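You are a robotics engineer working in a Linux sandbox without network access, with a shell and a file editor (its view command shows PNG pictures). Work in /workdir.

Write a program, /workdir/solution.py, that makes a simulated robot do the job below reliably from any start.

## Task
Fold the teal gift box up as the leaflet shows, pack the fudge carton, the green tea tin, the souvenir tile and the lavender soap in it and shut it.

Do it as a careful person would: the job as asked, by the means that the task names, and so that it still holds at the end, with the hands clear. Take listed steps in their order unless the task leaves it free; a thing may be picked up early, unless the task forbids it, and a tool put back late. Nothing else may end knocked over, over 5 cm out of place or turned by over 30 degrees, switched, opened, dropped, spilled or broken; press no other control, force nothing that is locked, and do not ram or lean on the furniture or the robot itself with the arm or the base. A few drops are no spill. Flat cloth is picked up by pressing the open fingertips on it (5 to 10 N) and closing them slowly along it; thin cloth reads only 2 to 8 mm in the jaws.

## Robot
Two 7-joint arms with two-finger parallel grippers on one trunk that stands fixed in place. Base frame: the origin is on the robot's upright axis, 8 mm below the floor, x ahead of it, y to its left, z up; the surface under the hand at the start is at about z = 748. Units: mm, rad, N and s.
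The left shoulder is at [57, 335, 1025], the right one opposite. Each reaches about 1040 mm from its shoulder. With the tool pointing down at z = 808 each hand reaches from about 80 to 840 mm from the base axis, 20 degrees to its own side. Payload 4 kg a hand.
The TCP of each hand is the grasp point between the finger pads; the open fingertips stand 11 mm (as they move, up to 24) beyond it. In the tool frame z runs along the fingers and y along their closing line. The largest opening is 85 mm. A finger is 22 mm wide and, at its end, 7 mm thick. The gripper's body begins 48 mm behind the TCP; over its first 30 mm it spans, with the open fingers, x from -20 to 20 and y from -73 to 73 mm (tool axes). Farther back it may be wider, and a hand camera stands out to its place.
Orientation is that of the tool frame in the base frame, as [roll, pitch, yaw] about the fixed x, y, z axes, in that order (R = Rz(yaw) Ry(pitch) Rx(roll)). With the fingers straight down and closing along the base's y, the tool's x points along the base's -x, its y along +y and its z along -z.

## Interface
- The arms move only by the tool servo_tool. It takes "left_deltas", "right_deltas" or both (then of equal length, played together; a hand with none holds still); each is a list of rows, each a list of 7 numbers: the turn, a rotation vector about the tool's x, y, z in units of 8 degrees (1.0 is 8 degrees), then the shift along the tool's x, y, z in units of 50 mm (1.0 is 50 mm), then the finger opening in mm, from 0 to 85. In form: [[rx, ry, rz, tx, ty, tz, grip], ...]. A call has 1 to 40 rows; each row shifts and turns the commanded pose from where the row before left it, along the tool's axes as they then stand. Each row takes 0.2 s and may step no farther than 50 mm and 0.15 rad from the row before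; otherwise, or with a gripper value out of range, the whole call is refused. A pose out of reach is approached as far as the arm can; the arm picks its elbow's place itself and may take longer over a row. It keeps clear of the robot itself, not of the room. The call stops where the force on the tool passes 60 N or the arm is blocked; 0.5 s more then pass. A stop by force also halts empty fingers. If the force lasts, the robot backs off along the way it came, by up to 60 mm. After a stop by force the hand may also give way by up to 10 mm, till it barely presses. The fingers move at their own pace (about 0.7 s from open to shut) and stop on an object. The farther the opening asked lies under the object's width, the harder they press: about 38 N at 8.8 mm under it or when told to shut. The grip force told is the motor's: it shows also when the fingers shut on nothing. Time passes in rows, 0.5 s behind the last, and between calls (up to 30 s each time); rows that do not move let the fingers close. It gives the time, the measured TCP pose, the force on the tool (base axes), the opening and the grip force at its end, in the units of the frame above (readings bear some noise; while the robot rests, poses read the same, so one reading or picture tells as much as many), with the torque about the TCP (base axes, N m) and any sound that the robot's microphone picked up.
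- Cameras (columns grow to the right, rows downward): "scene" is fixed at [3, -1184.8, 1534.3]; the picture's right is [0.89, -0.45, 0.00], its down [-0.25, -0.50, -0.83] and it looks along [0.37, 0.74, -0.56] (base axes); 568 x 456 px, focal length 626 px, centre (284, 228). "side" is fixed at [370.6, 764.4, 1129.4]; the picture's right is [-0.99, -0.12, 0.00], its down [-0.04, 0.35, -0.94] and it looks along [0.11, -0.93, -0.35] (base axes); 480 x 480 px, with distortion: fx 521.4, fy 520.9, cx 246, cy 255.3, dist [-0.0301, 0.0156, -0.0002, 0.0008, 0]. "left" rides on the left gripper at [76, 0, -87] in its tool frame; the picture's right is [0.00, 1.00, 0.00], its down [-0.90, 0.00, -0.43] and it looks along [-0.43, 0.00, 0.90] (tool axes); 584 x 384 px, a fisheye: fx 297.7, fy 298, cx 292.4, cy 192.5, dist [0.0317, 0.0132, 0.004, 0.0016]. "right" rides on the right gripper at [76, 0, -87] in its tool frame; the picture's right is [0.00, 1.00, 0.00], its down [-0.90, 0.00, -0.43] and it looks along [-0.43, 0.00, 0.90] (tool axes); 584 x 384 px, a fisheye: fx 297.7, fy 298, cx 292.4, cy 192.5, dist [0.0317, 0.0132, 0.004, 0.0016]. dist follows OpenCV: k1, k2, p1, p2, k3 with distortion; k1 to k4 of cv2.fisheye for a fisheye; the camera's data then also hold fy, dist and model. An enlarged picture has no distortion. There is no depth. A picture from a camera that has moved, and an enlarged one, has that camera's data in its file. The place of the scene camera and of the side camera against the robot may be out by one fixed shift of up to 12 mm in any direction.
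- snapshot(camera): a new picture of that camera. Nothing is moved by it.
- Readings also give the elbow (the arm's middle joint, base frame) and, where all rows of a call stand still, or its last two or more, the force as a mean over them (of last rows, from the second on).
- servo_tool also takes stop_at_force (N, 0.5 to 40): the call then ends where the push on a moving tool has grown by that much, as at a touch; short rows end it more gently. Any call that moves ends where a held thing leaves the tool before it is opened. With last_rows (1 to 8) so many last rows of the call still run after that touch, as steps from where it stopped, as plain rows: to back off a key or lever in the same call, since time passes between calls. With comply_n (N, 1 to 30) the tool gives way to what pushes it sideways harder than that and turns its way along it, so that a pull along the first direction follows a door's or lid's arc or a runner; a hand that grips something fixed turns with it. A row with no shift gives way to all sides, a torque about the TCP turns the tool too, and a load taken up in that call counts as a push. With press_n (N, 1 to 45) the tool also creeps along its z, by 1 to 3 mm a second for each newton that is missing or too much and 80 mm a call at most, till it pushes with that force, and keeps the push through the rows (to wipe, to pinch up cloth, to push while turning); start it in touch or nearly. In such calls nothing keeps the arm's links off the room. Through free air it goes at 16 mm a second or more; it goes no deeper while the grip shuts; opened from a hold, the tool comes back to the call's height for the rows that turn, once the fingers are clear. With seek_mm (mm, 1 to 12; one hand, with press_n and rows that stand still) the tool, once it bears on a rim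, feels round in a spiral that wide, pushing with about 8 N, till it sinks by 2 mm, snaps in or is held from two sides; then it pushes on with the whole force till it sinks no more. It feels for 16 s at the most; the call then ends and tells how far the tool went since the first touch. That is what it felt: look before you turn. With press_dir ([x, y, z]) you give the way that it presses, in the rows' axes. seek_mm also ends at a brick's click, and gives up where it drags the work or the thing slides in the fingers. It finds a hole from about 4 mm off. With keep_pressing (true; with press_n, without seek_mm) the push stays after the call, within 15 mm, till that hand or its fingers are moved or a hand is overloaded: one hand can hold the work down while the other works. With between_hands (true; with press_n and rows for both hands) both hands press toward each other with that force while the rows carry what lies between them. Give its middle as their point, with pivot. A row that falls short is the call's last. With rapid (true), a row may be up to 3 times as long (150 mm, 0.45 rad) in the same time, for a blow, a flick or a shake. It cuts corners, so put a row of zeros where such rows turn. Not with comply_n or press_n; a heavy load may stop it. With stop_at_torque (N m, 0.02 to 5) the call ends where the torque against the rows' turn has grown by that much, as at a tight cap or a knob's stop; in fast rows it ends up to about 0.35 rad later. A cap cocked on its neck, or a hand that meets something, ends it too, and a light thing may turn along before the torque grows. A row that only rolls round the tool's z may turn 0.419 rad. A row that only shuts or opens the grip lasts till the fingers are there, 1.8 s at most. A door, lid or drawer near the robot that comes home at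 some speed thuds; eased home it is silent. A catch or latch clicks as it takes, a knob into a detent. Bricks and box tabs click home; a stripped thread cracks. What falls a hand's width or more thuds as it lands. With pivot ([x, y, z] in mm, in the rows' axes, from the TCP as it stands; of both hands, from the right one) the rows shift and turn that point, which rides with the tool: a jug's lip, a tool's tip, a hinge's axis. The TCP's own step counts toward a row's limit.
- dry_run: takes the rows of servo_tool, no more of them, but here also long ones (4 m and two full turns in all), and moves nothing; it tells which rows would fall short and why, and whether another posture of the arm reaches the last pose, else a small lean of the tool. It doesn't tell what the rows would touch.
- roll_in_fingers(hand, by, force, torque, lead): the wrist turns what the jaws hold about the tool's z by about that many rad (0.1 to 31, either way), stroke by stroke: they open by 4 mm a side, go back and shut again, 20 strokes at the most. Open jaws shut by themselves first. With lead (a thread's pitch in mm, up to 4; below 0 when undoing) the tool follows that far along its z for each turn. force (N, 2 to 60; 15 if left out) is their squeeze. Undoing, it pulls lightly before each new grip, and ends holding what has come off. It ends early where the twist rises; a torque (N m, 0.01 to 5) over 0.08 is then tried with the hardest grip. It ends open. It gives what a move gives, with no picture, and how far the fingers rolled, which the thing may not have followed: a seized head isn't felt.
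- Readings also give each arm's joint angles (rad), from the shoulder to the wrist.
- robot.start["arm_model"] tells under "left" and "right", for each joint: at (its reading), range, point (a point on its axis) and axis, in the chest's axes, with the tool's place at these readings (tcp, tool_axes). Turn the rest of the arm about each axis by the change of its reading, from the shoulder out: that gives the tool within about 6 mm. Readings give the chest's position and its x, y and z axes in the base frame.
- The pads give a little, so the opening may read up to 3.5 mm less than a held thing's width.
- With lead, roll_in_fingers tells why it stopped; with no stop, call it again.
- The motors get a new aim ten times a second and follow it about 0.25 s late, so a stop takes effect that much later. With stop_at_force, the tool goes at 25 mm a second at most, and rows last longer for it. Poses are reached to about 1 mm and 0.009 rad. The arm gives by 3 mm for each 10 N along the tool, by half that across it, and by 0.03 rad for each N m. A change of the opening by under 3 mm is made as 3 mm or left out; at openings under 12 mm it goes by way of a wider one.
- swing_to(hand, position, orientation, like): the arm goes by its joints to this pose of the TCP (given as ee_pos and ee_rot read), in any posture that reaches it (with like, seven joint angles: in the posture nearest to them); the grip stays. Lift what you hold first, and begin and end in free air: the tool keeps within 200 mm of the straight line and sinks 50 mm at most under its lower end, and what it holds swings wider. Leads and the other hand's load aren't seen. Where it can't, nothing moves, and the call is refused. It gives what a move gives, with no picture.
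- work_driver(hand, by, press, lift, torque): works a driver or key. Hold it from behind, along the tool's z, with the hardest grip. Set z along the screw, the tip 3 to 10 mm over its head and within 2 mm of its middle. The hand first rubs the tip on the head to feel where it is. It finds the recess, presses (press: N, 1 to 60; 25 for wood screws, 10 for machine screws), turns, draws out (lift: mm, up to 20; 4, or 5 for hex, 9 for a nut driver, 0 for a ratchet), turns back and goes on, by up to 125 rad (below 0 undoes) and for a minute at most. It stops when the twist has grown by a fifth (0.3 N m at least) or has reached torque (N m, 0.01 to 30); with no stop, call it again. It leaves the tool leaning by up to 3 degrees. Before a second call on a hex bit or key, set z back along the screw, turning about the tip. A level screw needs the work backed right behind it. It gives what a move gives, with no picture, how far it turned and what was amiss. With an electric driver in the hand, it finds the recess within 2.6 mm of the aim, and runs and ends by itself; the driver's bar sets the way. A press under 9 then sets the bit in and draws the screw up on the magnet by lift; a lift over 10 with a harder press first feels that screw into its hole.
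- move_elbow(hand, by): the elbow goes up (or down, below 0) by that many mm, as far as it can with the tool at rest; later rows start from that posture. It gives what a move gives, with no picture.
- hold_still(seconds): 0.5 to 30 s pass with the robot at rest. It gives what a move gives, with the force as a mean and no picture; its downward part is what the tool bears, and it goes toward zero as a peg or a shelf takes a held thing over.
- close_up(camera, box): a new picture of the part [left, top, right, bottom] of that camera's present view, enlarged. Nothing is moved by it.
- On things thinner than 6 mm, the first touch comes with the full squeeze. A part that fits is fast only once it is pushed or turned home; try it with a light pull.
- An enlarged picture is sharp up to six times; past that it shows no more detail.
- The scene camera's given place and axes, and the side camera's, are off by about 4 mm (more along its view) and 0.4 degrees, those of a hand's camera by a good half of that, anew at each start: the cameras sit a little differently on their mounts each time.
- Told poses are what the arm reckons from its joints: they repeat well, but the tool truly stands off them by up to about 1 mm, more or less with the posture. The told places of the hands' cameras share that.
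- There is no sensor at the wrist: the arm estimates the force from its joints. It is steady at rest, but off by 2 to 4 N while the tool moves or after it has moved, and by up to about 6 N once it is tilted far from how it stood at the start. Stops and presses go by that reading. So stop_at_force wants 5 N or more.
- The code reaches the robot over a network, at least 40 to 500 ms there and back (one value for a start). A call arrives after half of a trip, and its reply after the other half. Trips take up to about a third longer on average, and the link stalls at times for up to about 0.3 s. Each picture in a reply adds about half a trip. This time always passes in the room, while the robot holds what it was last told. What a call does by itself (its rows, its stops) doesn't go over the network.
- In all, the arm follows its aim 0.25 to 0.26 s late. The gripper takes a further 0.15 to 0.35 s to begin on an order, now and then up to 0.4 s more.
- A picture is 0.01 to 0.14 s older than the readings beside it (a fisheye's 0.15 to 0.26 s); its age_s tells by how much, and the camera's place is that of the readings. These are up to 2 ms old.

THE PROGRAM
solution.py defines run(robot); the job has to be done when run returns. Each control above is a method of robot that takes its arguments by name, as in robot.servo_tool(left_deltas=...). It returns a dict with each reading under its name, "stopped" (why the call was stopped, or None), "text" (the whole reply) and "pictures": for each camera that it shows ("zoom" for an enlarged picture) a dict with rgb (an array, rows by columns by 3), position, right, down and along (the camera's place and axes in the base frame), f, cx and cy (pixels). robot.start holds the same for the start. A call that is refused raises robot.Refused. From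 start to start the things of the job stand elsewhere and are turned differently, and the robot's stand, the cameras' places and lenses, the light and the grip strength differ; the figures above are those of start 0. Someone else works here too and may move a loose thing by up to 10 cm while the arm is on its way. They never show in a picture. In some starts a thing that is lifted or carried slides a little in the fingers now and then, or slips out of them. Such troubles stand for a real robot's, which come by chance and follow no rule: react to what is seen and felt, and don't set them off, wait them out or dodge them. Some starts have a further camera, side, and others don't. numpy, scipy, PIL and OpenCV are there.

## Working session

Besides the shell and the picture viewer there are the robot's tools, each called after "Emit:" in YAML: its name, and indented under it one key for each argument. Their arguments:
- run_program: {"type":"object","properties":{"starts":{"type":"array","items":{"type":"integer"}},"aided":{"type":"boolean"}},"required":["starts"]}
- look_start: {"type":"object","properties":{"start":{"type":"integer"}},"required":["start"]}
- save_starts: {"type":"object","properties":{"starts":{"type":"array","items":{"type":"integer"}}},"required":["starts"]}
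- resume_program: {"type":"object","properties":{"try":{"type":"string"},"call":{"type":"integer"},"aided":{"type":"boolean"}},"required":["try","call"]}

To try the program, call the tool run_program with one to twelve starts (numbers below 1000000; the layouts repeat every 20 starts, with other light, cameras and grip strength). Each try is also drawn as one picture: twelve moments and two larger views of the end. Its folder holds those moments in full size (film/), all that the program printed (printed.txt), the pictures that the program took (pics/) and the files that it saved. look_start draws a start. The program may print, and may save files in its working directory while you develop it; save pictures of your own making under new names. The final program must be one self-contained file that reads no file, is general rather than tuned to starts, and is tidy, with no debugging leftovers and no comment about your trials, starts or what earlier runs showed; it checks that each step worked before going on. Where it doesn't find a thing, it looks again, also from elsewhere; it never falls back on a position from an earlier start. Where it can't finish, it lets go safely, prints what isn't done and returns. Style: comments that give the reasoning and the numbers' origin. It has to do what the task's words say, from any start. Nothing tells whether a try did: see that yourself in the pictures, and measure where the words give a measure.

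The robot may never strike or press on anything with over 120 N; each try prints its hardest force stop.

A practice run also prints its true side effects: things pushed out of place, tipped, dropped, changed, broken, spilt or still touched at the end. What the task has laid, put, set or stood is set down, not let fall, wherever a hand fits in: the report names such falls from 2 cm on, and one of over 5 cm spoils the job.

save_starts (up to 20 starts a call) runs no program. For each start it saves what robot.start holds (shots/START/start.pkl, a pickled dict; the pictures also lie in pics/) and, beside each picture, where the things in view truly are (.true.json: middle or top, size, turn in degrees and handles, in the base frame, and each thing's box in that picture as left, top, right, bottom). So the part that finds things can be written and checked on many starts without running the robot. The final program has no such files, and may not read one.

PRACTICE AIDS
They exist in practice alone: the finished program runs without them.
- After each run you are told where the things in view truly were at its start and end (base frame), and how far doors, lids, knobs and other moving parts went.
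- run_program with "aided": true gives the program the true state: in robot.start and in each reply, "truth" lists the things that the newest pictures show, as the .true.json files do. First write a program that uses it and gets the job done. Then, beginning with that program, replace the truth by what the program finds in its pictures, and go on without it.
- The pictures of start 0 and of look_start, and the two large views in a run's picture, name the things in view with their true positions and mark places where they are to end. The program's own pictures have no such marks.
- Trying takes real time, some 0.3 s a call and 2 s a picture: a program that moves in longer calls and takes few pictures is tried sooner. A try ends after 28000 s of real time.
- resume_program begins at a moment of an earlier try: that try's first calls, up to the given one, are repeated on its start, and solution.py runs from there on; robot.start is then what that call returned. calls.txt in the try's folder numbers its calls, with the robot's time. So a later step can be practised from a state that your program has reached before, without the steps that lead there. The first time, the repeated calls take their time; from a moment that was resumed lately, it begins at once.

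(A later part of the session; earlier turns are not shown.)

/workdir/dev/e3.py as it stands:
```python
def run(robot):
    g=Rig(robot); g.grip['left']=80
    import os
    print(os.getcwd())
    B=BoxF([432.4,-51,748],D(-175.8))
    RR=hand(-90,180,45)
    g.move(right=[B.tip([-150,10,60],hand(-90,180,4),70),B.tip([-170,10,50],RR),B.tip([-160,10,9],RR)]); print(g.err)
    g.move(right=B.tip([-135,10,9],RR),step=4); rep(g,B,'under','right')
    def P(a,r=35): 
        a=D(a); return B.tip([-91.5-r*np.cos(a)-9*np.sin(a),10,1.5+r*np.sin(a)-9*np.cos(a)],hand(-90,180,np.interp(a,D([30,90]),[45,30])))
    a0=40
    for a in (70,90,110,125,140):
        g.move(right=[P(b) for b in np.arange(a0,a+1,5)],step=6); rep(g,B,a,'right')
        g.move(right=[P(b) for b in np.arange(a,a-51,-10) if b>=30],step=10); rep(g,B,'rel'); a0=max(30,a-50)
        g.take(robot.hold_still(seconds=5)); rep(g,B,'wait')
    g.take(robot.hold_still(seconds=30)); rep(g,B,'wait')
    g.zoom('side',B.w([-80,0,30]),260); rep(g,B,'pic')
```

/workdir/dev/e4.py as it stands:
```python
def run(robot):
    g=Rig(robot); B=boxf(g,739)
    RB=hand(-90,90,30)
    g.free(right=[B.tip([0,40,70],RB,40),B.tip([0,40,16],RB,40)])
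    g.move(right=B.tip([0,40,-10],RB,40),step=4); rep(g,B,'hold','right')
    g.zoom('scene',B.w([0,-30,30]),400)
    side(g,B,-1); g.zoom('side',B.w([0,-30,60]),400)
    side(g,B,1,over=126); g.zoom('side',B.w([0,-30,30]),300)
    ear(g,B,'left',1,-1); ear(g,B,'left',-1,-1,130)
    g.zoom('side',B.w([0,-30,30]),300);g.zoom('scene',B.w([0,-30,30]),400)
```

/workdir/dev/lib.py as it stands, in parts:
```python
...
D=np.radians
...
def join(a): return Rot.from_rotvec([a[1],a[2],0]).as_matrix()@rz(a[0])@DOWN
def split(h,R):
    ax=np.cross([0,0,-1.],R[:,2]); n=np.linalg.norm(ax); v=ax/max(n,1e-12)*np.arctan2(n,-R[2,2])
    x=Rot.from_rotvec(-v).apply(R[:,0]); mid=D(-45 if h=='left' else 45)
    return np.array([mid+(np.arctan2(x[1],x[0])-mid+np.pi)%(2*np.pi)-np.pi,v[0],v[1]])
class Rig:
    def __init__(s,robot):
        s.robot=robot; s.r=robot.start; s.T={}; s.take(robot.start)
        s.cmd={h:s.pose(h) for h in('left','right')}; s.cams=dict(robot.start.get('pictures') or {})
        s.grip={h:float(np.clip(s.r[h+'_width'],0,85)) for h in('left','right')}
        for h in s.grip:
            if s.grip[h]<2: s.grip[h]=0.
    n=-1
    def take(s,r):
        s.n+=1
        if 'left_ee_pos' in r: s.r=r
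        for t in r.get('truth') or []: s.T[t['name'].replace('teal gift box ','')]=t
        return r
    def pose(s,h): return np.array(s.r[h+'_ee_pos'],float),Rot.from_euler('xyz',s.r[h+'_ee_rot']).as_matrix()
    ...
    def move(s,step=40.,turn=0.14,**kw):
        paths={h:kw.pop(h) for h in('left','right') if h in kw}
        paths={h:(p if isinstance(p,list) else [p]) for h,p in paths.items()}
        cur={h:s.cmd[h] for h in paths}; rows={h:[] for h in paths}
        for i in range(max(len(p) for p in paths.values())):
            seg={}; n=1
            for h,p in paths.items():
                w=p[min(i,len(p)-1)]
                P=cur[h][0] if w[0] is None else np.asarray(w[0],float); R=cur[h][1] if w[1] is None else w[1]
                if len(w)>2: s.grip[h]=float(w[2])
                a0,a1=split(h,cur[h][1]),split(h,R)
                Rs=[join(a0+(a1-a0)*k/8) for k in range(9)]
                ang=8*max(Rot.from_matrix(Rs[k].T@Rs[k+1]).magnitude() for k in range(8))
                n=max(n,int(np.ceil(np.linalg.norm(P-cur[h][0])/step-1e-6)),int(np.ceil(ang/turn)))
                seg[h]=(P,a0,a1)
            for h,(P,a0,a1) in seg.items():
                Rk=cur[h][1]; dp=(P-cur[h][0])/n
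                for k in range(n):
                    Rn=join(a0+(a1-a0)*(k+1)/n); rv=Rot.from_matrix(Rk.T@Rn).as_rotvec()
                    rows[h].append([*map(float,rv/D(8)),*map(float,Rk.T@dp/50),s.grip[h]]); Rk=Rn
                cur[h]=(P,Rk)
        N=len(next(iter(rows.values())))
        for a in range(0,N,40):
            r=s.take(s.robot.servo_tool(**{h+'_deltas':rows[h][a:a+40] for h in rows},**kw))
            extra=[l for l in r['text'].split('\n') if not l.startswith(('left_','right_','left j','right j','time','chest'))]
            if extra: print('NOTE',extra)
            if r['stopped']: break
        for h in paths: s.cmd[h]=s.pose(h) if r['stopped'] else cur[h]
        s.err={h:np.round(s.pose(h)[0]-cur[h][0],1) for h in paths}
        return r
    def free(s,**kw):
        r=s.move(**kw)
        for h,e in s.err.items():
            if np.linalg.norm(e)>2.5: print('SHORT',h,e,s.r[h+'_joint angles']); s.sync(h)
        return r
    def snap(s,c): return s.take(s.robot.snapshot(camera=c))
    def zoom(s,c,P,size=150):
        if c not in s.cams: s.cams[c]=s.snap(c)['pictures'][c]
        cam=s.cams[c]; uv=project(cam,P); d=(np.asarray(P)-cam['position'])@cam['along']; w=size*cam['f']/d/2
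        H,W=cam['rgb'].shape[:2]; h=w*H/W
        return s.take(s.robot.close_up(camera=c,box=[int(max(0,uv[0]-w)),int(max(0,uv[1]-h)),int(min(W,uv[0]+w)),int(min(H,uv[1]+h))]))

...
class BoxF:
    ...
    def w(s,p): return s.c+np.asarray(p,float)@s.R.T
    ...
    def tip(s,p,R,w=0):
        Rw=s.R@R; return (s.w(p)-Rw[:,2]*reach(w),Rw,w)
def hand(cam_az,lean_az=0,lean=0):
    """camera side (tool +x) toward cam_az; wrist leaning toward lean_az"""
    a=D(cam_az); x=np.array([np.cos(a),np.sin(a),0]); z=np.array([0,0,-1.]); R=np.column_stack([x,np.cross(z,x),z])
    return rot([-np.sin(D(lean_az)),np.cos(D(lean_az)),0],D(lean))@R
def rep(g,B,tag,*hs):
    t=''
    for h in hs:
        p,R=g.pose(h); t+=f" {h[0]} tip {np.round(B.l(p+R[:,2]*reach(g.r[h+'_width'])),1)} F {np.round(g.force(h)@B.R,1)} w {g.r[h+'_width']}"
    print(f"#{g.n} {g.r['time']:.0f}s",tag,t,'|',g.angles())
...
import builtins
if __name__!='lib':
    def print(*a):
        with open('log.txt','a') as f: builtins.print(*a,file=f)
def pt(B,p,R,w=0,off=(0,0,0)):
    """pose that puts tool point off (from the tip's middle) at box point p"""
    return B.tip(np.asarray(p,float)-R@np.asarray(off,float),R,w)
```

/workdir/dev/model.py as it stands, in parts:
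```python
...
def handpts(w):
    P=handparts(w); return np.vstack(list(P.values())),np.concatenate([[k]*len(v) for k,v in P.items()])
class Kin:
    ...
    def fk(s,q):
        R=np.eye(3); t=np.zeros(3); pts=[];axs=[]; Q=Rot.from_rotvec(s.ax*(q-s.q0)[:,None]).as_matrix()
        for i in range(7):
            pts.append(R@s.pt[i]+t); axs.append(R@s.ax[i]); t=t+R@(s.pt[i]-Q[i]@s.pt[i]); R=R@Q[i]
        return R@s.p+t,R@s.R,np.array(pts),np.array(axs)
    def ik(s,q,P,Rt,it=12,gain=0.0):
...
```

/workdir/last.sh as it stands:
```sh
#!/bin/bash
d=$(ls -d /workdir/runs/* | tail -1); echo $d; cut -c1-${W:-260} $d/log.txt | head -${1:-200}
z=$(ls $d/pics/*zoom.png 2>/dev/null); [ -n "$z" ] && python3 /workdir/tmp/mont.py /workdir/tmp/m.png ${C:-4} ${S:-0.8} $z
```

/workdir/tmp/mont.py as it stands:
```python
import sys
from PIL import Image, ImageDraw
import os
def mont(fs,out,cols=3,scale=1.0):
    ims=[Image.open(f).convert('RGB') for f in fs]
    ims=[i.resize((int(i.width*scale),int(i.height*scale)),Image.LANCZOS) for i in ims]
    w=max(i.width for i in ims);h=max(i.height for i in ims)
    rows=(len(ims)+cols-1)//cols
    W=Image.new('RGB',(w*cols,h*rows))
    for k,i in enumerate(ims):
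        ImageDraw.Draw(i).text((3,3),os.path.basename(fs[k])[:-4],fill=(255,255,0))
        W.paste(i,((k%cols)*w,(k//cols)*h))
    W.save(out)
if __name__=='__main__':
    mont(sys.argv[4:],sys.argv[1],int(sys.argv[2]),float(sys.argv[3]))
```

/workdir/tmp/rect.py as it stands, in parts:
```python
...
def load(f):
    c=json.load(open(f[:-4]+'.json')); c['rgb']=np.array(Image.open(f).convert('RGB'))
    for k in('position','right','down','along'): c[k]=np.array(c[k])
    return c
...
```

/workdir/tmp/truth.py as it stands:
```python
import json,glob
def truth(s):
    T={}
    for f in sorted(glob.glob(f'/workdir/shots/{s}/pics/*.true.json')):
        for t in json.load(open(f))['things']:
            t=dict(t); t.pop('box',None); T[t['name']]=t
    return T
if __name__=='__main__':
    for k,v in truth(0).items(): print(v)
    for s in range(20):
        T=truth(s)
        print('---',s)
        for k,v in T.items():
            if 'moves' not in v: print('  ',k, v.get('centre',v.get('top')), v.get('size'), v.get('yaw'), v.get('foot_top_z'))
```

View /workdir/tmp/m.png

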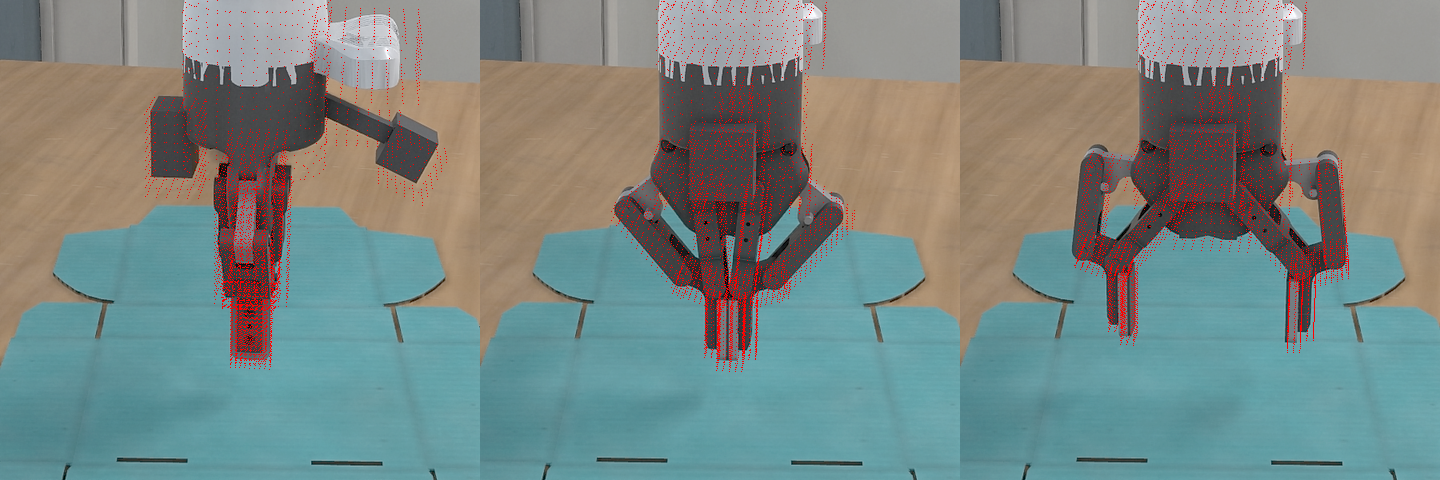

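```bash
cd /workdir; cat >> dev/model.py <<'E'
def mir(P,sx=1,sy=1): return [(x*sx,y*sy) for x,y in P]
def sym(P): return P+mir(P,-1)[::-1]
EAR=[(94.5,83.3),(145,83.3),(145,124),(135.5,143),(94.5,143)]
WING=[(87,148),(96,150),(105,156),(114,166),(124,181),(133,200),(133,280),(87,297)]
PANELS={'base':(None,None,None,sym([(91.5,-86.5),(91.5,86.5)])),
 'fw':('base',(0,-86.5),(-1,0),sym([(93,-86.5),(93,-141.5)])),'wt':('fw',(0,-141.5),(-1,0),sym([(89,-141.5),(89,-148.1)])),'iw':('wt',(0,-148.1),(-1,0),sym([(89,-148.1),(86.3,-201.8)])),
 'bw':('base',(0,86.5),(1,0),sym([(91,86.5),(91,141.5)])),'l':('bw',(0,141.5),(1,0),sym([(87,141.5),(87,304.5)])),'lf':('l',(0,304.5),(1,0),sym([(82,304.5),(70,350.5)]))}
for n,sx in(('l',-1),('r',1)):
    PANELS[n+'s']=('base',(sx*91.5,0),(0,-sx),mir([(91.5,-83.3),(146.5,-83.3),(146.5,83.3),(91.5,83.3)],sx))
    PANELS[n+'fe']=(n+'s',(0,-83.3),(-1,0),mir(EAR,sx,-1)); PANELS[n+'be']=(n+'s',(0,83.3),(1,0),mir(EAR,sx))
    PANELS[n+'lw']=('l',(sx*87,0),(0,-sx),mir(WING,sx))
def fold(name,P,ang):
    P=np.array(P,float)
    while PANELS[name][0]:
        par,pv,ax,_=PANELS[name]; pv=np.array([*pv,1.5]); P=Rot.from_rotvec(np.array([*ax,0.])*np.radians(ang.get(name,0))).apply(P-pv)+pv; name=par
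    return P
@functools.lru_cache(None)
def panelpts(name,d=4):
    import cv2
    poly=np.array(PANELS[name][3],np.float32); lo,hi=poly.min(0),poly.max(0)
    return np.array([(x,y,1.5) for x in np.linspace(lo[0],hi[0],int((hi[0]-lo[0])/d)+2) for y in np.linspace(lo[1],hi[1],int((hi[1]-lo[1])/d)+2) if cv2.pointPolygonTest(poly,(float(x),float(y)),True)>-.5])
E
cat > dev/mock.py <<'E'
import sys,json; sys.path[:0]=['/workdir/dev','/workdir/tmp']
from model import *
from truth import truth
H=('left','right')
def segd(a,b,c,d):
    t=np.linspace(0,1,15)[:,None]; return np.linalg.norm((a+(b-a)*t)[:,None]-(c+(d-c)*t)[None],axis=-1).min()
class Mock:
    class Refused(Exception): pass
    mock=True
    def __init__(s,n,quiet=False):
        s.start=pickle.load(open(f'/workdir/shots/{n}/start.pkl','rb')); s.start['truth']=list(truth(n).values())
        s.K={h:Kin(s.start,h) for h in H}; s.q={h:s.K[h].q0 for h in H}; s.c={h:(np.array(s.start[h+'_ee_pos']),Rot.from_euler('xyz',s.start[h+'_ee_rot']).as_matrix()) for h in H}
        s.w={h:85 for h in H}; s.t=0; s.n=0; s.B=None; s.ang={}; s.z=truth(n)['teal gift box']['foot_top_z'][0]; s.quiet=quiet; s.log=[]; s.tag=''
    def reply(s):
        r=dict(s.start); r['time']=s.t; r['text']=''; s.n+=1
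        for h in H:
            r[h+'_ee_pos']=list(s.c[h][0]); r[h+'_ee_rot']=list(Rot.from_matrix(s.c[h][1]).as_euler('xyz')); r[h+'_width']=s.w[h]; r[h+'_joint angles']=list(s.q[h])
        return r
    def check(s,M,moving):
        def put(k,v,info):
            if k not in M or v<M[k][0]: M[k]=(round(float(v),1),info)
        P={};N={};J={}
        for h in H:
            p,N[h]=handpts(int(s.w[h])); P[h]=p@s.c[h][1].T+s.c[h][0]; J[h]=s.K[h].fk(s.q[h])[2]
        d,i=cKDTree(P['left']).query(P['right'],distance_upper_bound=40); k=d.argmin()
        if d[k]<40: put('hands',d[k],f"L:{N['left'][i[k]]} R:{N['right'][k]}")
        put('arms',min(segd(J['left'][a],J['left'][a+2],J['right'][b],J['right'][b+2]) for a in(1,3) for b in(1,3))-105,'')
        for h,o in(H,H[::-1]):
            t=np.linspace(0,1,12)[:,None]; put('arms',cKDTree(P[h][::5]).query(J[o][3]+(J[o][5]-J[o][3])*t)[0].min()-52,h+' hand')
        for h in moving:
            m=~np.isin(N[h],['pad','back']); k=P[h][m,2].argmin(); put('table',P[h][m][k,2]-s.z,h+':'+N[h][m][k])
            mg=np.minimum(s.q[h]-s.K[h].lim[:,0],s.K[h].lim[:,1]-s.q[h]); put('joint',np.degrees(mg.min()),f'{h}:q{mg.argmin()+1}')
            if s.B is not None:
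                key=(tuple(sorted(s.ang.items())),id(s.B))
                if getattr(s,'key',None)!=key:
                    s.key=key; s.bn=np.concatenate([[n]*len(panelpts(n)) for n in PANELS]); s.bt=cKDTree(s.B.w(np.vstack([fold(n,panelpts(n),s.ang) for n in PANELS])))
                d,i=s.bt.query(P[h][m],distance_upper_bound=15); k=d.argmin()
                if d[k]<15: put('box',d[k]-1.5,f'{h}:{N[h][m][k]}-{s.bn[i[k]]}')
    def servo_tool(s,left_deltas=None,right_deltas=None,**kw):
        rows={h:r for h,r in zip(H,(left_deltas,right_deltas)) if r}; M={}; n=len(next(iter(rows.values())))
        for k in range(n):
            for h,r in rows.items():
                r=np.array(r[k]); p,R=s.c[h]; assert np.linalg.norm(r[:3])*np.radians(8)<=.15 and np.linalg.norm(r[3:6])<=1 and 0<=r[6]<=85
                s.c[h]=(p+R@r[3:6]*50,R@Rot.from_rotvec(r[:3]*np.radians(8)).as_matrix()); s.w[h]=r[6]
                s.q[h],e=s.K[h].ik(s.q[h],*s.c[h],gain=.05)
                if e>2 and e>-M.get('short',(0,))[0]: M['short']=(-round(e),h)
            if k%2==0 or k==n-1: s.check(M,rows)
        s.t+=n*.2+1; r=s.reply(); s.log.append((s.n,s.tag,M))
        lim=dict(hands=18,arms=25,table=25,joint=8,box=5,short=0); bad={k:v for k,v in M.items() if v[0]<lim[k]}
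        if bad and not s.quiet: print('   !!',s.n,' '.join(f'{k}={v[0]}({v[1]})' for k,v in bad.items()))
        return r
    def __getattr__(s,k):
        if k in('snapshot','close_up','hold_still'): return lambda **kw: s.reply()
        raise AttributeError(k)
if __name__=='__main__':
    ns={'__name__':'lib'}; exec(open('/workdir/solution.py').read(),ns); m=Mock(int(sys.argv[1]))
    ns['rep']=lambda g,B,tag,*a: print(f'#{m.n} {tag}',end='; ')
    def expect(B,**k): m.B=B; m.ang.update(k)
    ns['expect']=expect
    ns['run'](m); print('time',m.t)
E
cat >> dev/lib.py <<'E'
def expect(B,**k): pass
E
python3 - <<'E'
s=open('dev/lib.py').read()
s=s.replace("            if r['stopped']: break","            if r['stopped'] and 'as was asked' not in r['stopped']: raise RuntimeError(r['stopped'])\n            if r['stopped']: break")
open('dev/lib.py','w').write(s)
E
cat > dev/steps.py <<'E'
def boxf(g,z):
    b=g.T['teal gift box']; return BoxF([*b['centre'][:2],z],D(b['yaw']))
def sin(a): return np.sin(D(a))
def cos(a): return np.cos(D(a))
def side(g,B,sx,over=118,y=15):
    az=0 if sx>0 else 180
    def P(u,z,lean=0,y=y): return pt(B,[sx*(91.5+u),y,z],hand(az,az,lean),0,(-11,0,0))
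    g.free(left=[P(63,90,y=-110),P(63,60),P(63,10)])
    g.move(left=[P(61,-2),P(55,-3),P(44,-5)],step=4); rep(g,B,'edge','left')
    g.move(left=[P(44*cos(a)+3*sin(a),44*sin(a)-3*cos(a)) for a in range(6,49,6)],step=6); rep(g,B,'48','left')
    g.move(left=[P(46,38),P(62,30),P(62,7,10)],step=10); rep(g,B,'regrab','left')
    g.move(left=[P(48,7,10),P(38,22,10),P(22,32,10),P(0,35)],step=6); rep(g,B,'90','left')
    u=33.5/np.tan(D(over))+1.5/sin(over)-3
    g.move(left=[P(u,35)],step=5); rep(g,B,'over','left')
    g.move(left=[P(15,38),P(20,90),P(20,90,y=-110)],step=20); rep(g,B,'rel')
    expect(B,**{'lr'[sx>0]+'s':90})
def ear(g,B,h,sx,sy,over=120):
    def P(a,z=18,r=38,gap=0):
        a=D(a); d=np.array([-sx*np.sin(a),sy*np.cos(a),0]); n=np.array([sx*np.cos(a),sy*np.sin(a),0])
        R=hand(180)
        ext=11*abs(n[0])+8*abs(n[1])
        return B.tip(np.array([sx*91.5,sy*83.3,z])+d*r+n*(ext+1.5+gap),R)
    g.free(**{h:[P(0,90,gap=10),P(0,gap=10)]})
    g.move(**{h:[P(a) for a in range(0,over+1,10)]},step=8); rep(g,B,'ear',h)
    g.move(**{h:[P(over-20),P(75),P(75,90)]},step=14); rep(g,B,'rel')
    expect(B,**{'lr'[sx>0]+'fb'[sy>0]+'e':90})
E
sed -i 's/B=boxf(g,739)/B=boxf(g,739); expect(B)/' dev/e4.py
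cat dev/lib.py dev/steps.py dev/e4.py > solution.py; time python3 dev/mock.py 11
```

```text
NOTE ['']
   !! 2 table=13.9(right:inner)
NOTE ['']
#2 hold; NOTE ['']
NOTE ['']
#5 edge; NOTE ['']
#6 48; NOTE ['']
#7 regrab;    !! 8 hands=14.5(L:xbox R:vis)
NOTE ['']
#8 90;    !! 9 hands=12.4(L:body R:vis)
NOTE ['']
#9 over;    !! 10 hands=14.5(L:xbox R:vis)
NOTE ['']
#10 rel; NOTE ['']
NOTE ['']
#13 edge; NOTE ['']
#14 48; NOTE ['']
#15 regrab;    !! 16 hands=14.5(L:xbox R:vis)
NOTE ['']
#16 90;    !! 17 hands=7.0(L:xbox R:cam)
NOTE ['']
#17 over;    !! 18 hands=14.5(L:xbox R:vis)
NOTE ['']
#18 rel;    !! 20 box=2.9(left:inner-rfe)
NOTE ['']
   !! 21 box=-0.8(left:foll-rfe)
NOTE ['']
#21 ear; NOTE ['']
#22 rel;    !! 23 box=2.9(left:inner-lfe)
NOTE ['']
   !! 24 box=-0.8(left:foll-lfe)
NOTE ['']
#24 ear; NOTE ['']
#25 rel; time 78.2
real	0m0.888s
user	0m1.068s
sys	0m0.020s
```

```bash
cd /workdir; sed -i "s/if not l.startswith(('left_'/if l and not l.startswith(('left_'/" dev/lib.py; sed -i 's/def P(a,z=18/def P(a,z=26/' dev/steps.py; sed -i 's/hand(-90,90,30)/hand(-90,90,36)/; s/\[0,40,16\]/[0,40,18]/' dev/e4.py
cat dev/lib.py dev/steps.py dev/e4.py > solution.py; python3 dev/mock.py 11
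```

```text
   !! 2 table=10.0(right:inner)
#2 hold; #5 edge; #6 48; #7 regrab; #8 90;    !! 9 hands=13.4(L:xbox R:cam)
#9 over; #10 rel; #13 edge; #14 48; #15 regrab; #16 90;    !! 17 hands=7.1(L:xbox R:cam)
#17 over; #18 rel; #21 ear; #22 rel; #24 ear; #25 rel; time 77.8
```

Emit:
run_program:
  starts: [11]
  aided: true

```text
start 11: the program ran to its end; ended at 70 s after 27 calls; force stops 0; side effects: gr box is still touched; picture: runs/012_start11/film.png
truly, at the start (base frame, mm): teal gift box middle [467.0, 40.0, 740.0], turned -178.0 degrees; fudge carton middle [498.0, 310.0, 749.0], turned -111.0 degrees; teal gift box inside top [467.0, 38.0, 742.0], turned -178.0 degrees; green tea tin middle [289.0, 285.0, 749.0], turned -66.0 degrees; souvenir tile middle [628.0, 226.0, 747.0], turned 78.0 degrees; lavender soap middle [474.0, -396.0, 749.0], turned 43.0 degrees; teal gift box inner wall middle [460.0, 215.0, 740.0], turned to -0.0 degrees (shut 90.0, open 0.0); teal gift box wall top middle [461.0, 185.0, 740.0], turned to -0.0 degrees (shut 90.0, open 0.0); teal gift box front wall middle [462.0, 154.0, 740.0], turned to -0.0 degrees (shut 90.0, open 0.0); teal gift box lid middle [476.0, -184.0, 740.0], turned to 0.0 degrees (shut 90.0, open 0.0); teal gift box back wall middle [472.0, -75.0, 740.0], turned to -0.0 degrees (shut 90.0, open 0.0); teal gift box right lid wing middle [368.0, -192.0, 740.0], turned to 0.0 degrees (shut 90.0, open 0.0); teal gift box right back ear middle [353.0, -78.0, 740.0], turned to 0.0 degrees (shut 90.0, open 0.0); teal gift box left front ear middle [581.0, 157.0, 740.0], turned to -0.0 degrees (shut 90.0, open 0.0); teal gift box right front ear middle [343.0, 147.0, 740.0], turned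 to -0.0 degrees (shut 90.0, open 0.0); teal gift box left lid wing middle [585.0, -183.0, 740.0], turned to 0.0 degrees (shut 90.0, open 0.0)
truly, at the end (base frame, mm): teal gift box middle [476.0, 41.0, 740.0], turned -178.0 degrees; fudge carton middle [498.0, 310.0, 749.0], turned -111.0 degrees; teal gift box inside top [476.0, 39.0, 742.0], turned -178.0 degrees; green tea tin middle [289.0, 285.0, 749.0], turned -66.0 degrees; souvenir tile middle [628.0, 226.0, 747.0], turned 78.0 degrees; lavender soap middle [474.0, -396.0, 749.0], turned 43.0 degrees; teal gift box back wall middle [480.0, -73.0, 740.0], turned to 0.0 degrees (shut 90.0, open 0.0); teal gift box left front ear middle [583.0, 157.0, 760.0], turned to -1.5 degrees (shut 90.0, open 0.0); teal gift box front wall middle [473.0, 155.0, 740.0], turned to 0.1 degrees (shut 90.0, open 0.0); teal gift box left side middle [586.0, 44.0, 761.0], turned to 48.7 degrees (shut 90.0, open 0.0); teal gift box right side middle [358.0, 38.0, 744.0], turned to 8.2 degrees (shut 90.0, open 0.0); teal gift box left back ear middle [589.0, -68.0, 761.0], turned to 0.0 degrees (shut 90.0, open 0.0); teal gift box wall top middle [472.0, 186.0, 740.0], turned to -0.0 degrees (shut 90.0, open 0.0); teal gift box right back ear middle [361.0, -75.0, 744.0], turned to 0.1 degrees (shut 90.0, open 0.0); teal gift box inner wall middle [471.0, 216.0, 740.0], turned to 0.0 degrees (shut 90.0, open 0.0); teal gift box lid middle [483.0, -182.0, 740.0], turned to -0.0 degrees (shut 90.0, open 0.0)
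truly, parts that move: teal gift box inner wall turns from 90 (shut) to 0 (open) degrees: -0 at the start, -0 to -0 on the way, 0 at the end; teal gift box wall top turns from 90 (shut) to 0 (open) degrees: -0 at the start, -0 to -0 on the way, -0 at the end; teal gift box front wall turns from 90 (shut) to 0 (open) degrees: -0 at the start, -0 to 0.1 on the way, 0.1 at the end; teal gift box lid turns from 90 (shut) to 0 (open) degrees: 0 at the start, 0 to 0 on the way, -0 at the end; teal gift box back wall turns from 90 (shut) to 0 (open) degrees: -0 at the start, -0 to -0 on the way, 0 at the end; teal gift box right lid wing turns from 90 (shut) to 0 (open) degrees: 0 at the start, 0 to 0 on the way, 0 at the end; teal gift box right back ear turns from 90 (shut) to 0 (open) degrees: 0 at the start, 0 to 0.1 on the way, 0.1 at the end; teal gift box left front ear turns from 90 (shut) to 0 (open) degrees: -0 at the start, -4.1 to -0 on the way, -1.5 at the end
```

```bash
cd /workdir; ./last.sh
```

```text
/workdir/runs/012_start11
#2 5s hold  r tip [-1.1 40.3  9.5] F [ 2.3  3.9 38.1] w 43.6 |  box [467.0, 40.0, 740.0]-178.0 tilt 0
#5 14s edge  l tip [-157.4   14.4   -0.3] F [-16.4   1.6   1. ] w 0.0 |  box [467.0, 40.0, 740.0]-177.0 tilt 0
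#6 17s 48  l tip [-142.2   13.6   37.3] F [-11.   -0.2   4.2] w 0.0 | ls=43 box [466.0, 40.0, 740.0]-177.0 tilt 0
#7 19s regrab  l tip [-164.5   15.6    7.4] F [ 0.9 -1.3  4. ] w 0.0 | ls=17 box [466.0, 40.0, 740.0]-177.0 tilt 0
#8 22s 90  l tip [-103.4   15.1   36.9] F [-3.9  1.6 -0.6] w 0.0 | ls=90 box [466.0, 40.0, 740.0]-177.0 tilt 0
#9 24s over  l tip [-85.4  14.4  37.5] F [-3.3 -0.8  0.8] w 0.0 | ls=116 box [466.0, 40.0, 740.0]-177.0 tilt 0
#10 27s rel  | ls=57 box [466.0, 40.0, 740.0]-177.0 tilt 0
#13 36s edge  l tip [158.   14.7  -0.1] F [18.7 -1.3 13.5] w 0.0 | ls=57 box [466.0, 41.0, 740.0]-177.0 tilt 0
#14 39s 48  l tip [134.5  14.2  30.8] F [ 0.3 -0.6  0.7] w 0.0 | ls=57 rs=8 box [471.0, 41.0, 740.0]-178.0 tilt 0
#15 41s regrab  l tip [164.8  14.2   5.6] F [-1.   0.6  1.3] w 0.0 | ls=57 rs=8 box [471.0, 41.0, 740.0]-178.0 tilt 0
#16 45s 90  l tip [103.3  14.8  36.6] F [-0.3 -0.9  1.3] w 0.0 | ls=57 rs=8 box [476.0, 41.0, 740.0]-178.0 tilt 0
#17 46s over  l tip [77.5 14.  36.3] F [-0.1  0.1  1.6] w 0.0 | ls=57 rs=8 box [476.0, 41.0, 740.0]-178.0 tilt 0
#18 50s rel  | ls=57 rs=8 box [476.0, 41.0, 740.0]-178.0 tilt 0
#21 60s ear  l tip [ 51.6 -77.8  26.6] F [-0.9 -0.3  0.9] w 0.0 | ls=57 rs=8 box [476.0, 41.0, 740.0]-178.0 tilt 0
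#22 62s rel  | ls=57 rs=8 box [476.0, 41.0, 740.0]-178.0 tilt 0
#24 68s ear  l tip [-53.1 -71.2  27.1] F [-0.6  0.4  0.3] w 0.0 | lfe=-2 ls=49 rs=8 box [476.0, 41.0, 740.0]-178.0 tilt 0
#25 70s rel  | lfe=-2 ls=49 rs=8 box [476.0, 41.0, 740.0]-178.0 tilt 0
```

```bash
cd /workdir; cat > dev/e5.py <<'E'
def run(robot):
    g=Rig(robot); B=boxf(g,739); g.grip['right']=40
    RB=hand(-90,90,36)
    def P(u,z,lean=0,y=-20): return pt(B,[-(91.5+u),y,z],hand(180,180,lean),0,(-11,0,0))
    def Q(a,r=42): return P(r*cos(a)+1.5*sin(a),1.5+r*sin(a)-1.5*cos(a))
    g.take(robot.hold_still(seconds=20)); rep(g,B,'held')
    g.move(left=[P(50,35,y=15)],step=15); rep(g,B,'rel')
    g.move(right=[B.tip([0,40,25],RB,40),B.tip([45,40,25],RB,40),B.tip([45,40,-5],RB,40)],step=10)
    for top in(116,140,160,180):
        g.move(left=[P(45,35),P(0,38)]+[Q(a) for a in np.linspace(100,top,6)],step=12); rep(g,B,top,'left')
        g.move(left=[Q(a) for a in np.linspace(top,100,4)]+[P(0,38),P(45,35)],step=15); rep(g,B,'rel')
    g.take(robot.hold_still(seconds=10)); rep(g,B,'wait')
    g.take(robot.hold_still(seconds=30)); rep(g,B,'wait')
E
cat dev/lib.py dev/steps.py dev/e5.py > solution.py
```

```text
(no output)
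```

Emit:
resume_program:
  try: "012_start11"
  call: 9
  aided: true

```text
start 11: the program crashed; ended at 48 s after 3 calls; force stops 0; side effects: gr box is still touched; picture: runs/013_start11/film.png
truly, at the start (base frame, mm): teal gift box middle [467.0, 40.0, 740.0], turned -178.0 degrees; fudge carton middle [498.0, 310.0, 749.0], turned -111.0 degrees; teal gift box inside top [467.0, 38.0, 742.0], turned -178.0 degrees; green tea tin middle [289.0, 285.0, 749.0], turned -66.0 degrees; souvenir tile middle [628.0, 226.0, 747.0], turned 78.0 degrees; lavender soap middle [474.0, -396.0, 749.0], turned 43.0 degrees; teal gift box inner wall middle [460.0, 215.0, 740.0], turned to -0.0 degrees (shut 90.0, open 0.0); teal gift box wall top middle [461.0, 185.0, 740.0], turned to -0.0 degrees (shut 90.0, open 0.0); teal gift box front wall middle [462.0, 154.0, 740.0], turned to -0.0 degrees (shut 90.0, open 0.0); teal gift box lid middle [476.0, -184.0, 740.0], turned to 0.0 degrees (shut 90.0, open 0.0); teal gift box back wall middle [472.0, -75.0, 740.0], turned to -0.0 degrees (shut 90.0, open 0.0); teal gift box right lid wing middle [368.0, -192.0, 740.0], turned to 0.0 degrees (shut 90.0, open 0.0); teal gift box right back ear middle [353.0, -78.0, 740.0], turned to 0.0 degrees (shut 90.0, open 0.0); teal gift box left front ear middle [581.0, 157.0, 740.0], turned to -0.0 degrees (shut 90.0, open 0.0); teal gift box right front ear middle [343.0, 147.0, 740.0], turned to -0.0 degrees (shut 90.0, open 0.0); teal gift box left lid wing middle [585.0, -183.0, 740.0], turned to 0.0 degrees (shut 90.0, open 0.0)
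truly, at the end (base frame, mm): teal gift box middle [440.0, 38.0, 740.0], turned -177.0 degrees; fudge carton middle [498.0, 310.0, 749.0], turned -111.0 degrees; teal gift box inside top [440.0, 36.0, 742.0], turned -177.0 degrees; green tea tin middle [289.0, 285.0, 749.0], turned -66.0 degrees; souvenir tile middle [628.0, 226.0, 747.0], turned 78.0 degrees; lavender soap middle [474.0, -396.0, 749.0], turned 43.0 degrees; teal gift box back wall middle [446.0, -76.0, 740.0], turned to 0.0 degrees (shut 90.0, open 0.0); teal gift box left side middle [542.0, 43.0, 766.0], turned to 68.7 degrees (shut 90.0, open 0.0); teal gift box right side middle [321.0, 32.0, 740.0], turned to 0.0 degrees (shut 90.0, open 0.0); teal gift box right back ear middle [327.0, -80.0, 740.0], turned to 0.0 degrees (shut 90.0, open 0.0); teal gift box left back ear middle [547.0, -70.0, 766.0], turned to 0.0 degrees (shut 90.0, open 0.0); teal gift box left front ear middle [536.0, 155.0, 766.0], turned to 0.0 degrees (shut 90.0, open 0.0); teal gift box front wall middle [435.0, 152.0, 740.0], turned to 0.0 degrees (shut 90.0, open 0.0); teal gift box lid middle [451.0, -185.0, 740.0], turned to -0.0 degrees (shut 90.0, open 0.0); teal gift box right front ear middle [316.0, 145.0, 740.0], turned to 0.0 degrees (shut 90.0, open 0.0); teal gift box right lid wing middle [343.0, -194.0, 740.0], turned to 0.0 degrees (shut 90.0, open 0.0)
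truly, parts that move: teal gift box inner wall turns from 90 (shut) to 0 (open) degrees: -0 at the start, -0 to -0 on the way, -0 at the end; teal gift box wall top turns from 90 (shut) to 0 (open) degrees: -0 at the start, -0 to -0 on the way, -0 at the end; teal gift box front wall turns from 90 (shut) to 0 (open) degrees: -0 at the start, -0 to -0 on the way, 0 at the end; teal gift box lid turns from 90 (shut) to 0 (open) degrees: 0 at the start, 0 to 0 on the way, -0 at the end; teal gift box back wall turns from 90 (shut) to 0 (open) degrees: -0 at the start, -0 to -0 on the way, 0 at the end; teal gift box right lid wing turns from 90 (shut) to 0 (open) degrees: 0 at the start, 0 to 0 on the way, 0 at the end; teal gift box right back ear turns from 90 (shut) to 0 (open) degrees: 0 at the start, 0 to 0 on the way, 0 at the end; teal gift box left front ear turns from 90 (shut) to 0 (open) degrees: -0 at the start, -0 to -0 on the way, 0 at the end
Traceback (most recent call last):
  File "solution.py", line 148, in run
    g.move(right=[B.tip([0,40,25],RB,40),B.tip([45,40,25],RB,40),B.tip([45,40,-5],RB,40)],step=10)
    ~~~~~~^^^^^^^^^^^^^^^^^^^^^^^^^^^^^^^^^^^^^^^^^^^^^^^^^^^^^^^^^^^^^^^^^^^^^^^^^^^^^^^^^^^^^^^^
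  File "solution.py", line 71, in move
    if r['stopped'] and 'as was asked' not in r['stopped']: raise RuntimeError(r['stopped'])
                                                            ^^^^^^^^^^^^^^^^^^^^^^^^^^^^^^^^
RuntimeError: stopped in row 7 (right hand): the held thing left the tool; the commanded pose is now the measured one
```

```bash
cd /workdir; ./last.sh
```

```text
/workdir/runs/013_start11
#1 44s held  | ls=117 box [466.0, 41.0, 740.0]-177.0 tilt 0
#2 46s rel  | ls=69 box [466.0, 41.0, 740.0]-177.0 tilt 0
NOTE ['stopped in row 7 (right hand): the held thing left the tool; the commanded pose is now the measured one']
```

```bash
cd /workdir
python3 - <<'E'
s=open('dev/lib.py').read()
s=s.replace("    n=-1\n","""    def restore(s):
        import glob
        for f in sorted(glob.glob('/workdir/runs/*/state.pkl'))[::-1]:
            for key,v in pickle.load(open(f,'rb')):
                if key==s.key(): s.cmd,s.grip,s.cams,s.mem,T=v; s.T={**T,**s.T}; print('restored',f); return
    def key(s): return (s.r['time'],tuple(s.r['left_ee_pos']),tuple(s.r['right_ee_pos']))
    def save(s):
        if type(s.robot).__name__=='Mock': return
        s.hist.append((s.key(),(dict(s.cmd),dict(s.grip),s.cams,dict(s.mem),dict(s.T)))); pickle.dump(s.hist,open('state.pkl','wb'))
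    hist=[]; mem={}
    n=-1
""")
s=s.replace("            if s.grip[h]<2: s.grip[h]=0.\n","            if s.grip[h]<2: s.grip[h]=0.\n        if s.r['time']>0: s.restore()\n")
s=s.replace("""        s.err={h:np.round(s.pose(h)[0]-cur[h][0],1) for h in paths}
""","""        s.err={h:np.round(s.pose(h)[0]-cur[h][0],1) for h in paths}
        s.save()
        if r['stopped'] and 'left the tool' in r['stopped']:
            k=a+int(r['stopped'].split('row ')[1].split()[0])-1; i=segs[k]
            return s.move(step,turn,**{h:p[min(i,len(p)-1):] for h,p in paths.items()},**kw)
""")
s=s.replace("and 'as was asked' not in r['stopped']:","and 'as was asked' not in r['stopped'] and 'left the tool' not in r['stopped']:")
s=s.replace("rows={h:[] for h in paths}\n","rows={h:[] for h in paths}; segs=[]\n")
s=s.replace("            for h,(P,a0,a1) in seg.items():","            segs+=[i]*n\n            for h,(P,a0,a1) in seg.items():")
open('dev/lib.py','w').write(s)
E
cat > dev/e5.py <<'E'
def run(robot):
    g=Rig(robot); B=boxf(g,739); g.grip['right']=40
    RB=hand(-90,90,36); g.cmd['right']=BoxF([467,40,739],D(-178)).tip([0,40,-10],RB,40)[:2]
    def P(u,z,lean=0,y=-20): return pt(B,[-(91.5+u),y,z],hand(180,180,lean),0,(-11,0,0))
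    def Q(a,r=42): return P(r*cos(a)+1.5*sin(a),1.5+r*sin(a)-1.5*cos(a))
    g.move(left=[P(50,35,y=15)],step=15); rep(g,B,'rel')
    g.take(robot.hold_still(seconds=10)); rep(g,B,'wait')
    g.move(right=[B.tip([0,40,25],RB,40),B.tip([45,40,25],RB,40),B.tip([45,40,-5],RB,40)],step=10)
    for top,wait in((116,0),(116,0),(140,0),(160,0),(180,0),(180,10)):
        g.move(left=[P(45,35),P(0,38)]+[Q(a) for a in np.linspace(100,top,6)],step=20); rep(g,B,top,'left')
        if wait: g.take(robot.hold_still(seconds=wait))
        g.move(left=[Q(a) for a in np.linspace(top,100,4)]+[P(0,38),P(45,35)],step=20); rep(g,B,'rel')
    g.take(robot.hold_still(seconds=10)); rep(g,B,'wait')
    g.take(robot.hold_still(seconds=30)); rep(g,B,'wait')
E
cat dev/lib.py dev/steps.py dev/e5.py > solution.py
```

```text
(no output)
```

Emit:
resume_program:
  try: "012_start11"
  call: 9
  aided: true

```text
start 11: the program ran to its end; ended at 120 s after 19 calls; force stops 0; side effects: gr box is still touched; picture: runs/014_start11/film.png
truly, at the start (base frame, mm): teal gift box middle [467.0, 40.0, 740.0], turned -178.0 degrees; fudge carton middle [498.0, 310.0, 749.0], turned -111.0 degrees; teal gift box inside top [467.0, 38.0, 742.0], turned -178.0 degrees; green tea tin middle [289.0, 285.0, 749.0], turned -66.0 degrees; souvenir tile middle [628.0, 226.0, 747.0], turned 78.0 degrees; lavender soap middle [474.0, -396.0, 749.0], turned 43.0 degrees; teal gift box inner wall middle [460.0, 215.0, 740.0], turned to -0.0 degrees (shut 90.0, open 0.0); teal gift box wall top middle [461.0, 185.0, 740.0], turned to -0.0 degrees (shut 90.0, open 0.0); teal gift box front wall middle [462.0, 154.0, 740.0], turned to -0.0 degrees (shut 90.0, open 0.0); teal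 gift box lid middle [476.0, -184.0, 740.0], turned to 0.0 degrees (shut 90.0, open 0.0); teal gift box back wall middle [472.0, -75.0, 740.0], turned to -0.0 degrees (shut 90.0, open 0.0); teal gift box right lid wing middle [368.0, -192.0, 740.0], turned to 0.0 degrees (shut 90.0, open 0.0); teal gift box right back ear middle [353.0, -78.0, 740.0], turned to 0.0 degrees (shut 90.0, open 0.0); teal gift box left front ear middle [581.0, 157.0, 740.0], turned to -0.0 degrees (shut 90.0, open 0.0); teal gift box right front ear middle [343.0, 147.0, 740.0], turned to -0.0 degrees (shut 90.0, open 0.0); teal gift box left lid wing middle [585.0, -183.0, 740.0], turned to 0.0 degrees (shut 90.0, open 0.0)
truly, at the end (base frame, mm): teal gift box middle [467.0, 41.0, 740.0], turned -177.0 degrees; fudge carton middle [498.0, 310.0, 749.0], turned -111.0 degrees; teal gift box inside top [467.0, 40.0, 742.0], turned -177.0 degrees; green tea tin middle [289.0, 285.0, 749.0], turned -66.0 degrees; souvenir tile middle [628.0, 226.0, 747.0], turned 78.0 degrees; lavender soap middle [474.0, -396.0, 749.0], turned 43.0 degrees; teal gift box left side middle [555.0, 46.0, 768.0], turned to 96.2 degrees (shut 90.0, open 0.0); teal gift box back wall middle [473.0, -73.0, 740.0], turned to 0.0 degrees (shut 90.0, open 0.0); teal gift box right side middle [348.0, 35.0, 740.0], turned to 0.0 degrees (shut 90.0, open 0.0); teal gift box left front ear middle [570.0, 151.0, 770.0], turned to -45.0 degrees (shut 90.0, open 0.0); teal gift box right back ear middle [354.0, -77.0, 740.0], turned to 0.0 degrees (shut 90.0, open 0.0); teal gift box left back ear middle [581.0, -57.0, 770.0], turned to -45.0 degrees (shut 90.0, open 0.0); teal gift box front wall middle [461.0, 156.0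, 740.0], turned to 0.0 degrees (shut 90.0, open 0.0); teal gift box lid middle [478.0, -181.0, 740.0], turned to -0.0 degrees (shut 90.0, open 0.0); teal gift box right front ear middle [342.0, 148.0, 740.0], turned to 0.0 degrees (shut 90.0, open 0.0); teal gift box right lid wing middle [370.0, -191.0, 740.0], turned to 0.0 degrees (shut 90.0, open 0.0)
truly, parts that move: teal gift box inner wall turns from 90 (shut) to 0 (open) degrees: -0 at the start, -0 to -0 on the way, -0 at the end; teal gift box wall top turns from 90 (shut) to 0 (open) degrees: -0 at the start, -0 to -0 on the way, -0 at the end; teal gift box front wall turns from 90 (shut) to 0 (open) degrees: -0 at the start, -0 to -0 on the way, 0 at the end; teal gift box lid turns from 90 (shut) to 0 (open) degrees: 0 at the start, 0 to 0 on the way, -0 at the end; teal gift box back wall turns from 90 (shut) to 0 (open) degrees: -0 at the start, -0 to -0 on the way, 0 at the end; teal gift box right lid wing turns from 90 (shut) to 0 (open) degrees: 0 at the start, 0 to 0 on the way, 0 at the end; teal gift box right back ear turns from 90 (shut) to 0 (open) degrees: 0 at the start, 0 to 0 on the way, 0 at the end; teal gift box left front ear turns from 90 (shut) to 0 (open) degrees: -0 at the start, -78.9 to -0 on the way, -45 at the end
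```

```bash
cd /workdir; ./last.sh
```

```text
/workdir/runs/014_start11
#1 25s rel  | ls=57 box [466.0, 40.0, 740.0]-177.0 tilt 0
#2 36s wait  | ls=57 box [466.0, 41.0, 740.0]-177.0 tilt 0
NOTE ['stopped in row 5 (right hand): the held thing left the tool; the commanded pose is now the measured one']
#5 42s 116  l tip [-84.  -20.3  38.8] F [-3.7 -0.4  1.5] w 0.0 | ls=118 box [466.0, 41.0, 740.0]-177.0 tilt 0
#6 44s rel  | ls=62 box [466.0, 41.0, 740.0]-177.0 tilt 0
#7 47s 116  l tip [-83.9 -19.6  39.2] F [-3.4 -0.1  2. ] w 0.0 | ls=118 box [466.0, 41.0, 740.0]-177.0 tilt 0
#8 49s rel  | ls=65 box [466.0, 41.0, 740.0]-177.0 tilt 0
#9 52s 140  l tip [-72.5 -19.9  31.8] F [-8.   0.5  3.2] w 0.0 | lbe=-3 lfe=-3 ls=136 box [466.0, 41.0, 740.0]-177.0 tilt 0
#10 54s rel  | lbe=-1 lfe=-1 ls=71 box [466.0, 41.0, 740.0]-177.0 tilt 0
#11 57s 160  l tip [-69.2 -20.1  27.3] F [-10.8  -3.8  16.8] w 0.0 | lbe=-16 lfe=-16 ls=143 box [466.0, 41.0, 740.0]-177.0 tilt 0
#12 59s rel  | lbe=-7 lfe=-7 ls=77 box [466.0, 41.0, 740.0]-177.0 tilt 0
#13 61s 180  l tip [-66.5 -20.   23.3] F [-4.1 -5.5 32.5] w 0.0 | lbe=-33 lfe=-33 ls=150 box [466.0, 41.0, 740.0]-177.0 tilt 0
#14 64s rel  | lbe=-33 lfe=-33 ls=82 box [466.0, 41.0, 740.0]-177.0 tilt 0
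#15 66s 180  l tip [-62.1 -19.6  16.1] F [-3.1 -4.3 22.9] w 0.0 | lbe=-77 lfe=-77 ls=161 box [466.0, 41.0, 740.0]-177.0 tilt 0
#17 79s rel  | lbe=-45 lfe=-45 ls=96 box [466.0, 41.0, 740.0]-177.0 tilt 0
#18 89s wait  | lbe=-45 lfe=-45 ls=96 box [466.0, 41.0, 740.0]-177.0 tilt 0
#19 120s wait  | lbe=-45 lfe=-45 ls=96 box [467.0, 41.0, 740.0]-177.0 tilt 0
```

```bash
cd /workdir
cat > dev/e5.py <<'E'
def run(robot):
    g=Rig(robot); B=BoxF([467,40,739],D(-178)); g.grip['right']=40
    RB=hand(-90,90,36); g.cmd['right']=B.tip([0,40,-10],RB,40)[:2]
    def P(u,z,lean=0,y=15): return pt(B,[(91.5+u),y,z],hand(0,0,lean),0,(-11,0,0))
    g.cmd['left']=P(44,-5)[:2]
    for a in range(6,49,6):
        g.move(left=P(44*cos(a)+3*sin(a),44*sin(a)-3*cos(a)),step=6); rep(g,B,(a,np.degrees(split('left',g.pose('left')[1]))),'left','right')
E
cat dev/lib.py dev/steps.py dev/e5.py > solution.py
```

```text
(no output)
```

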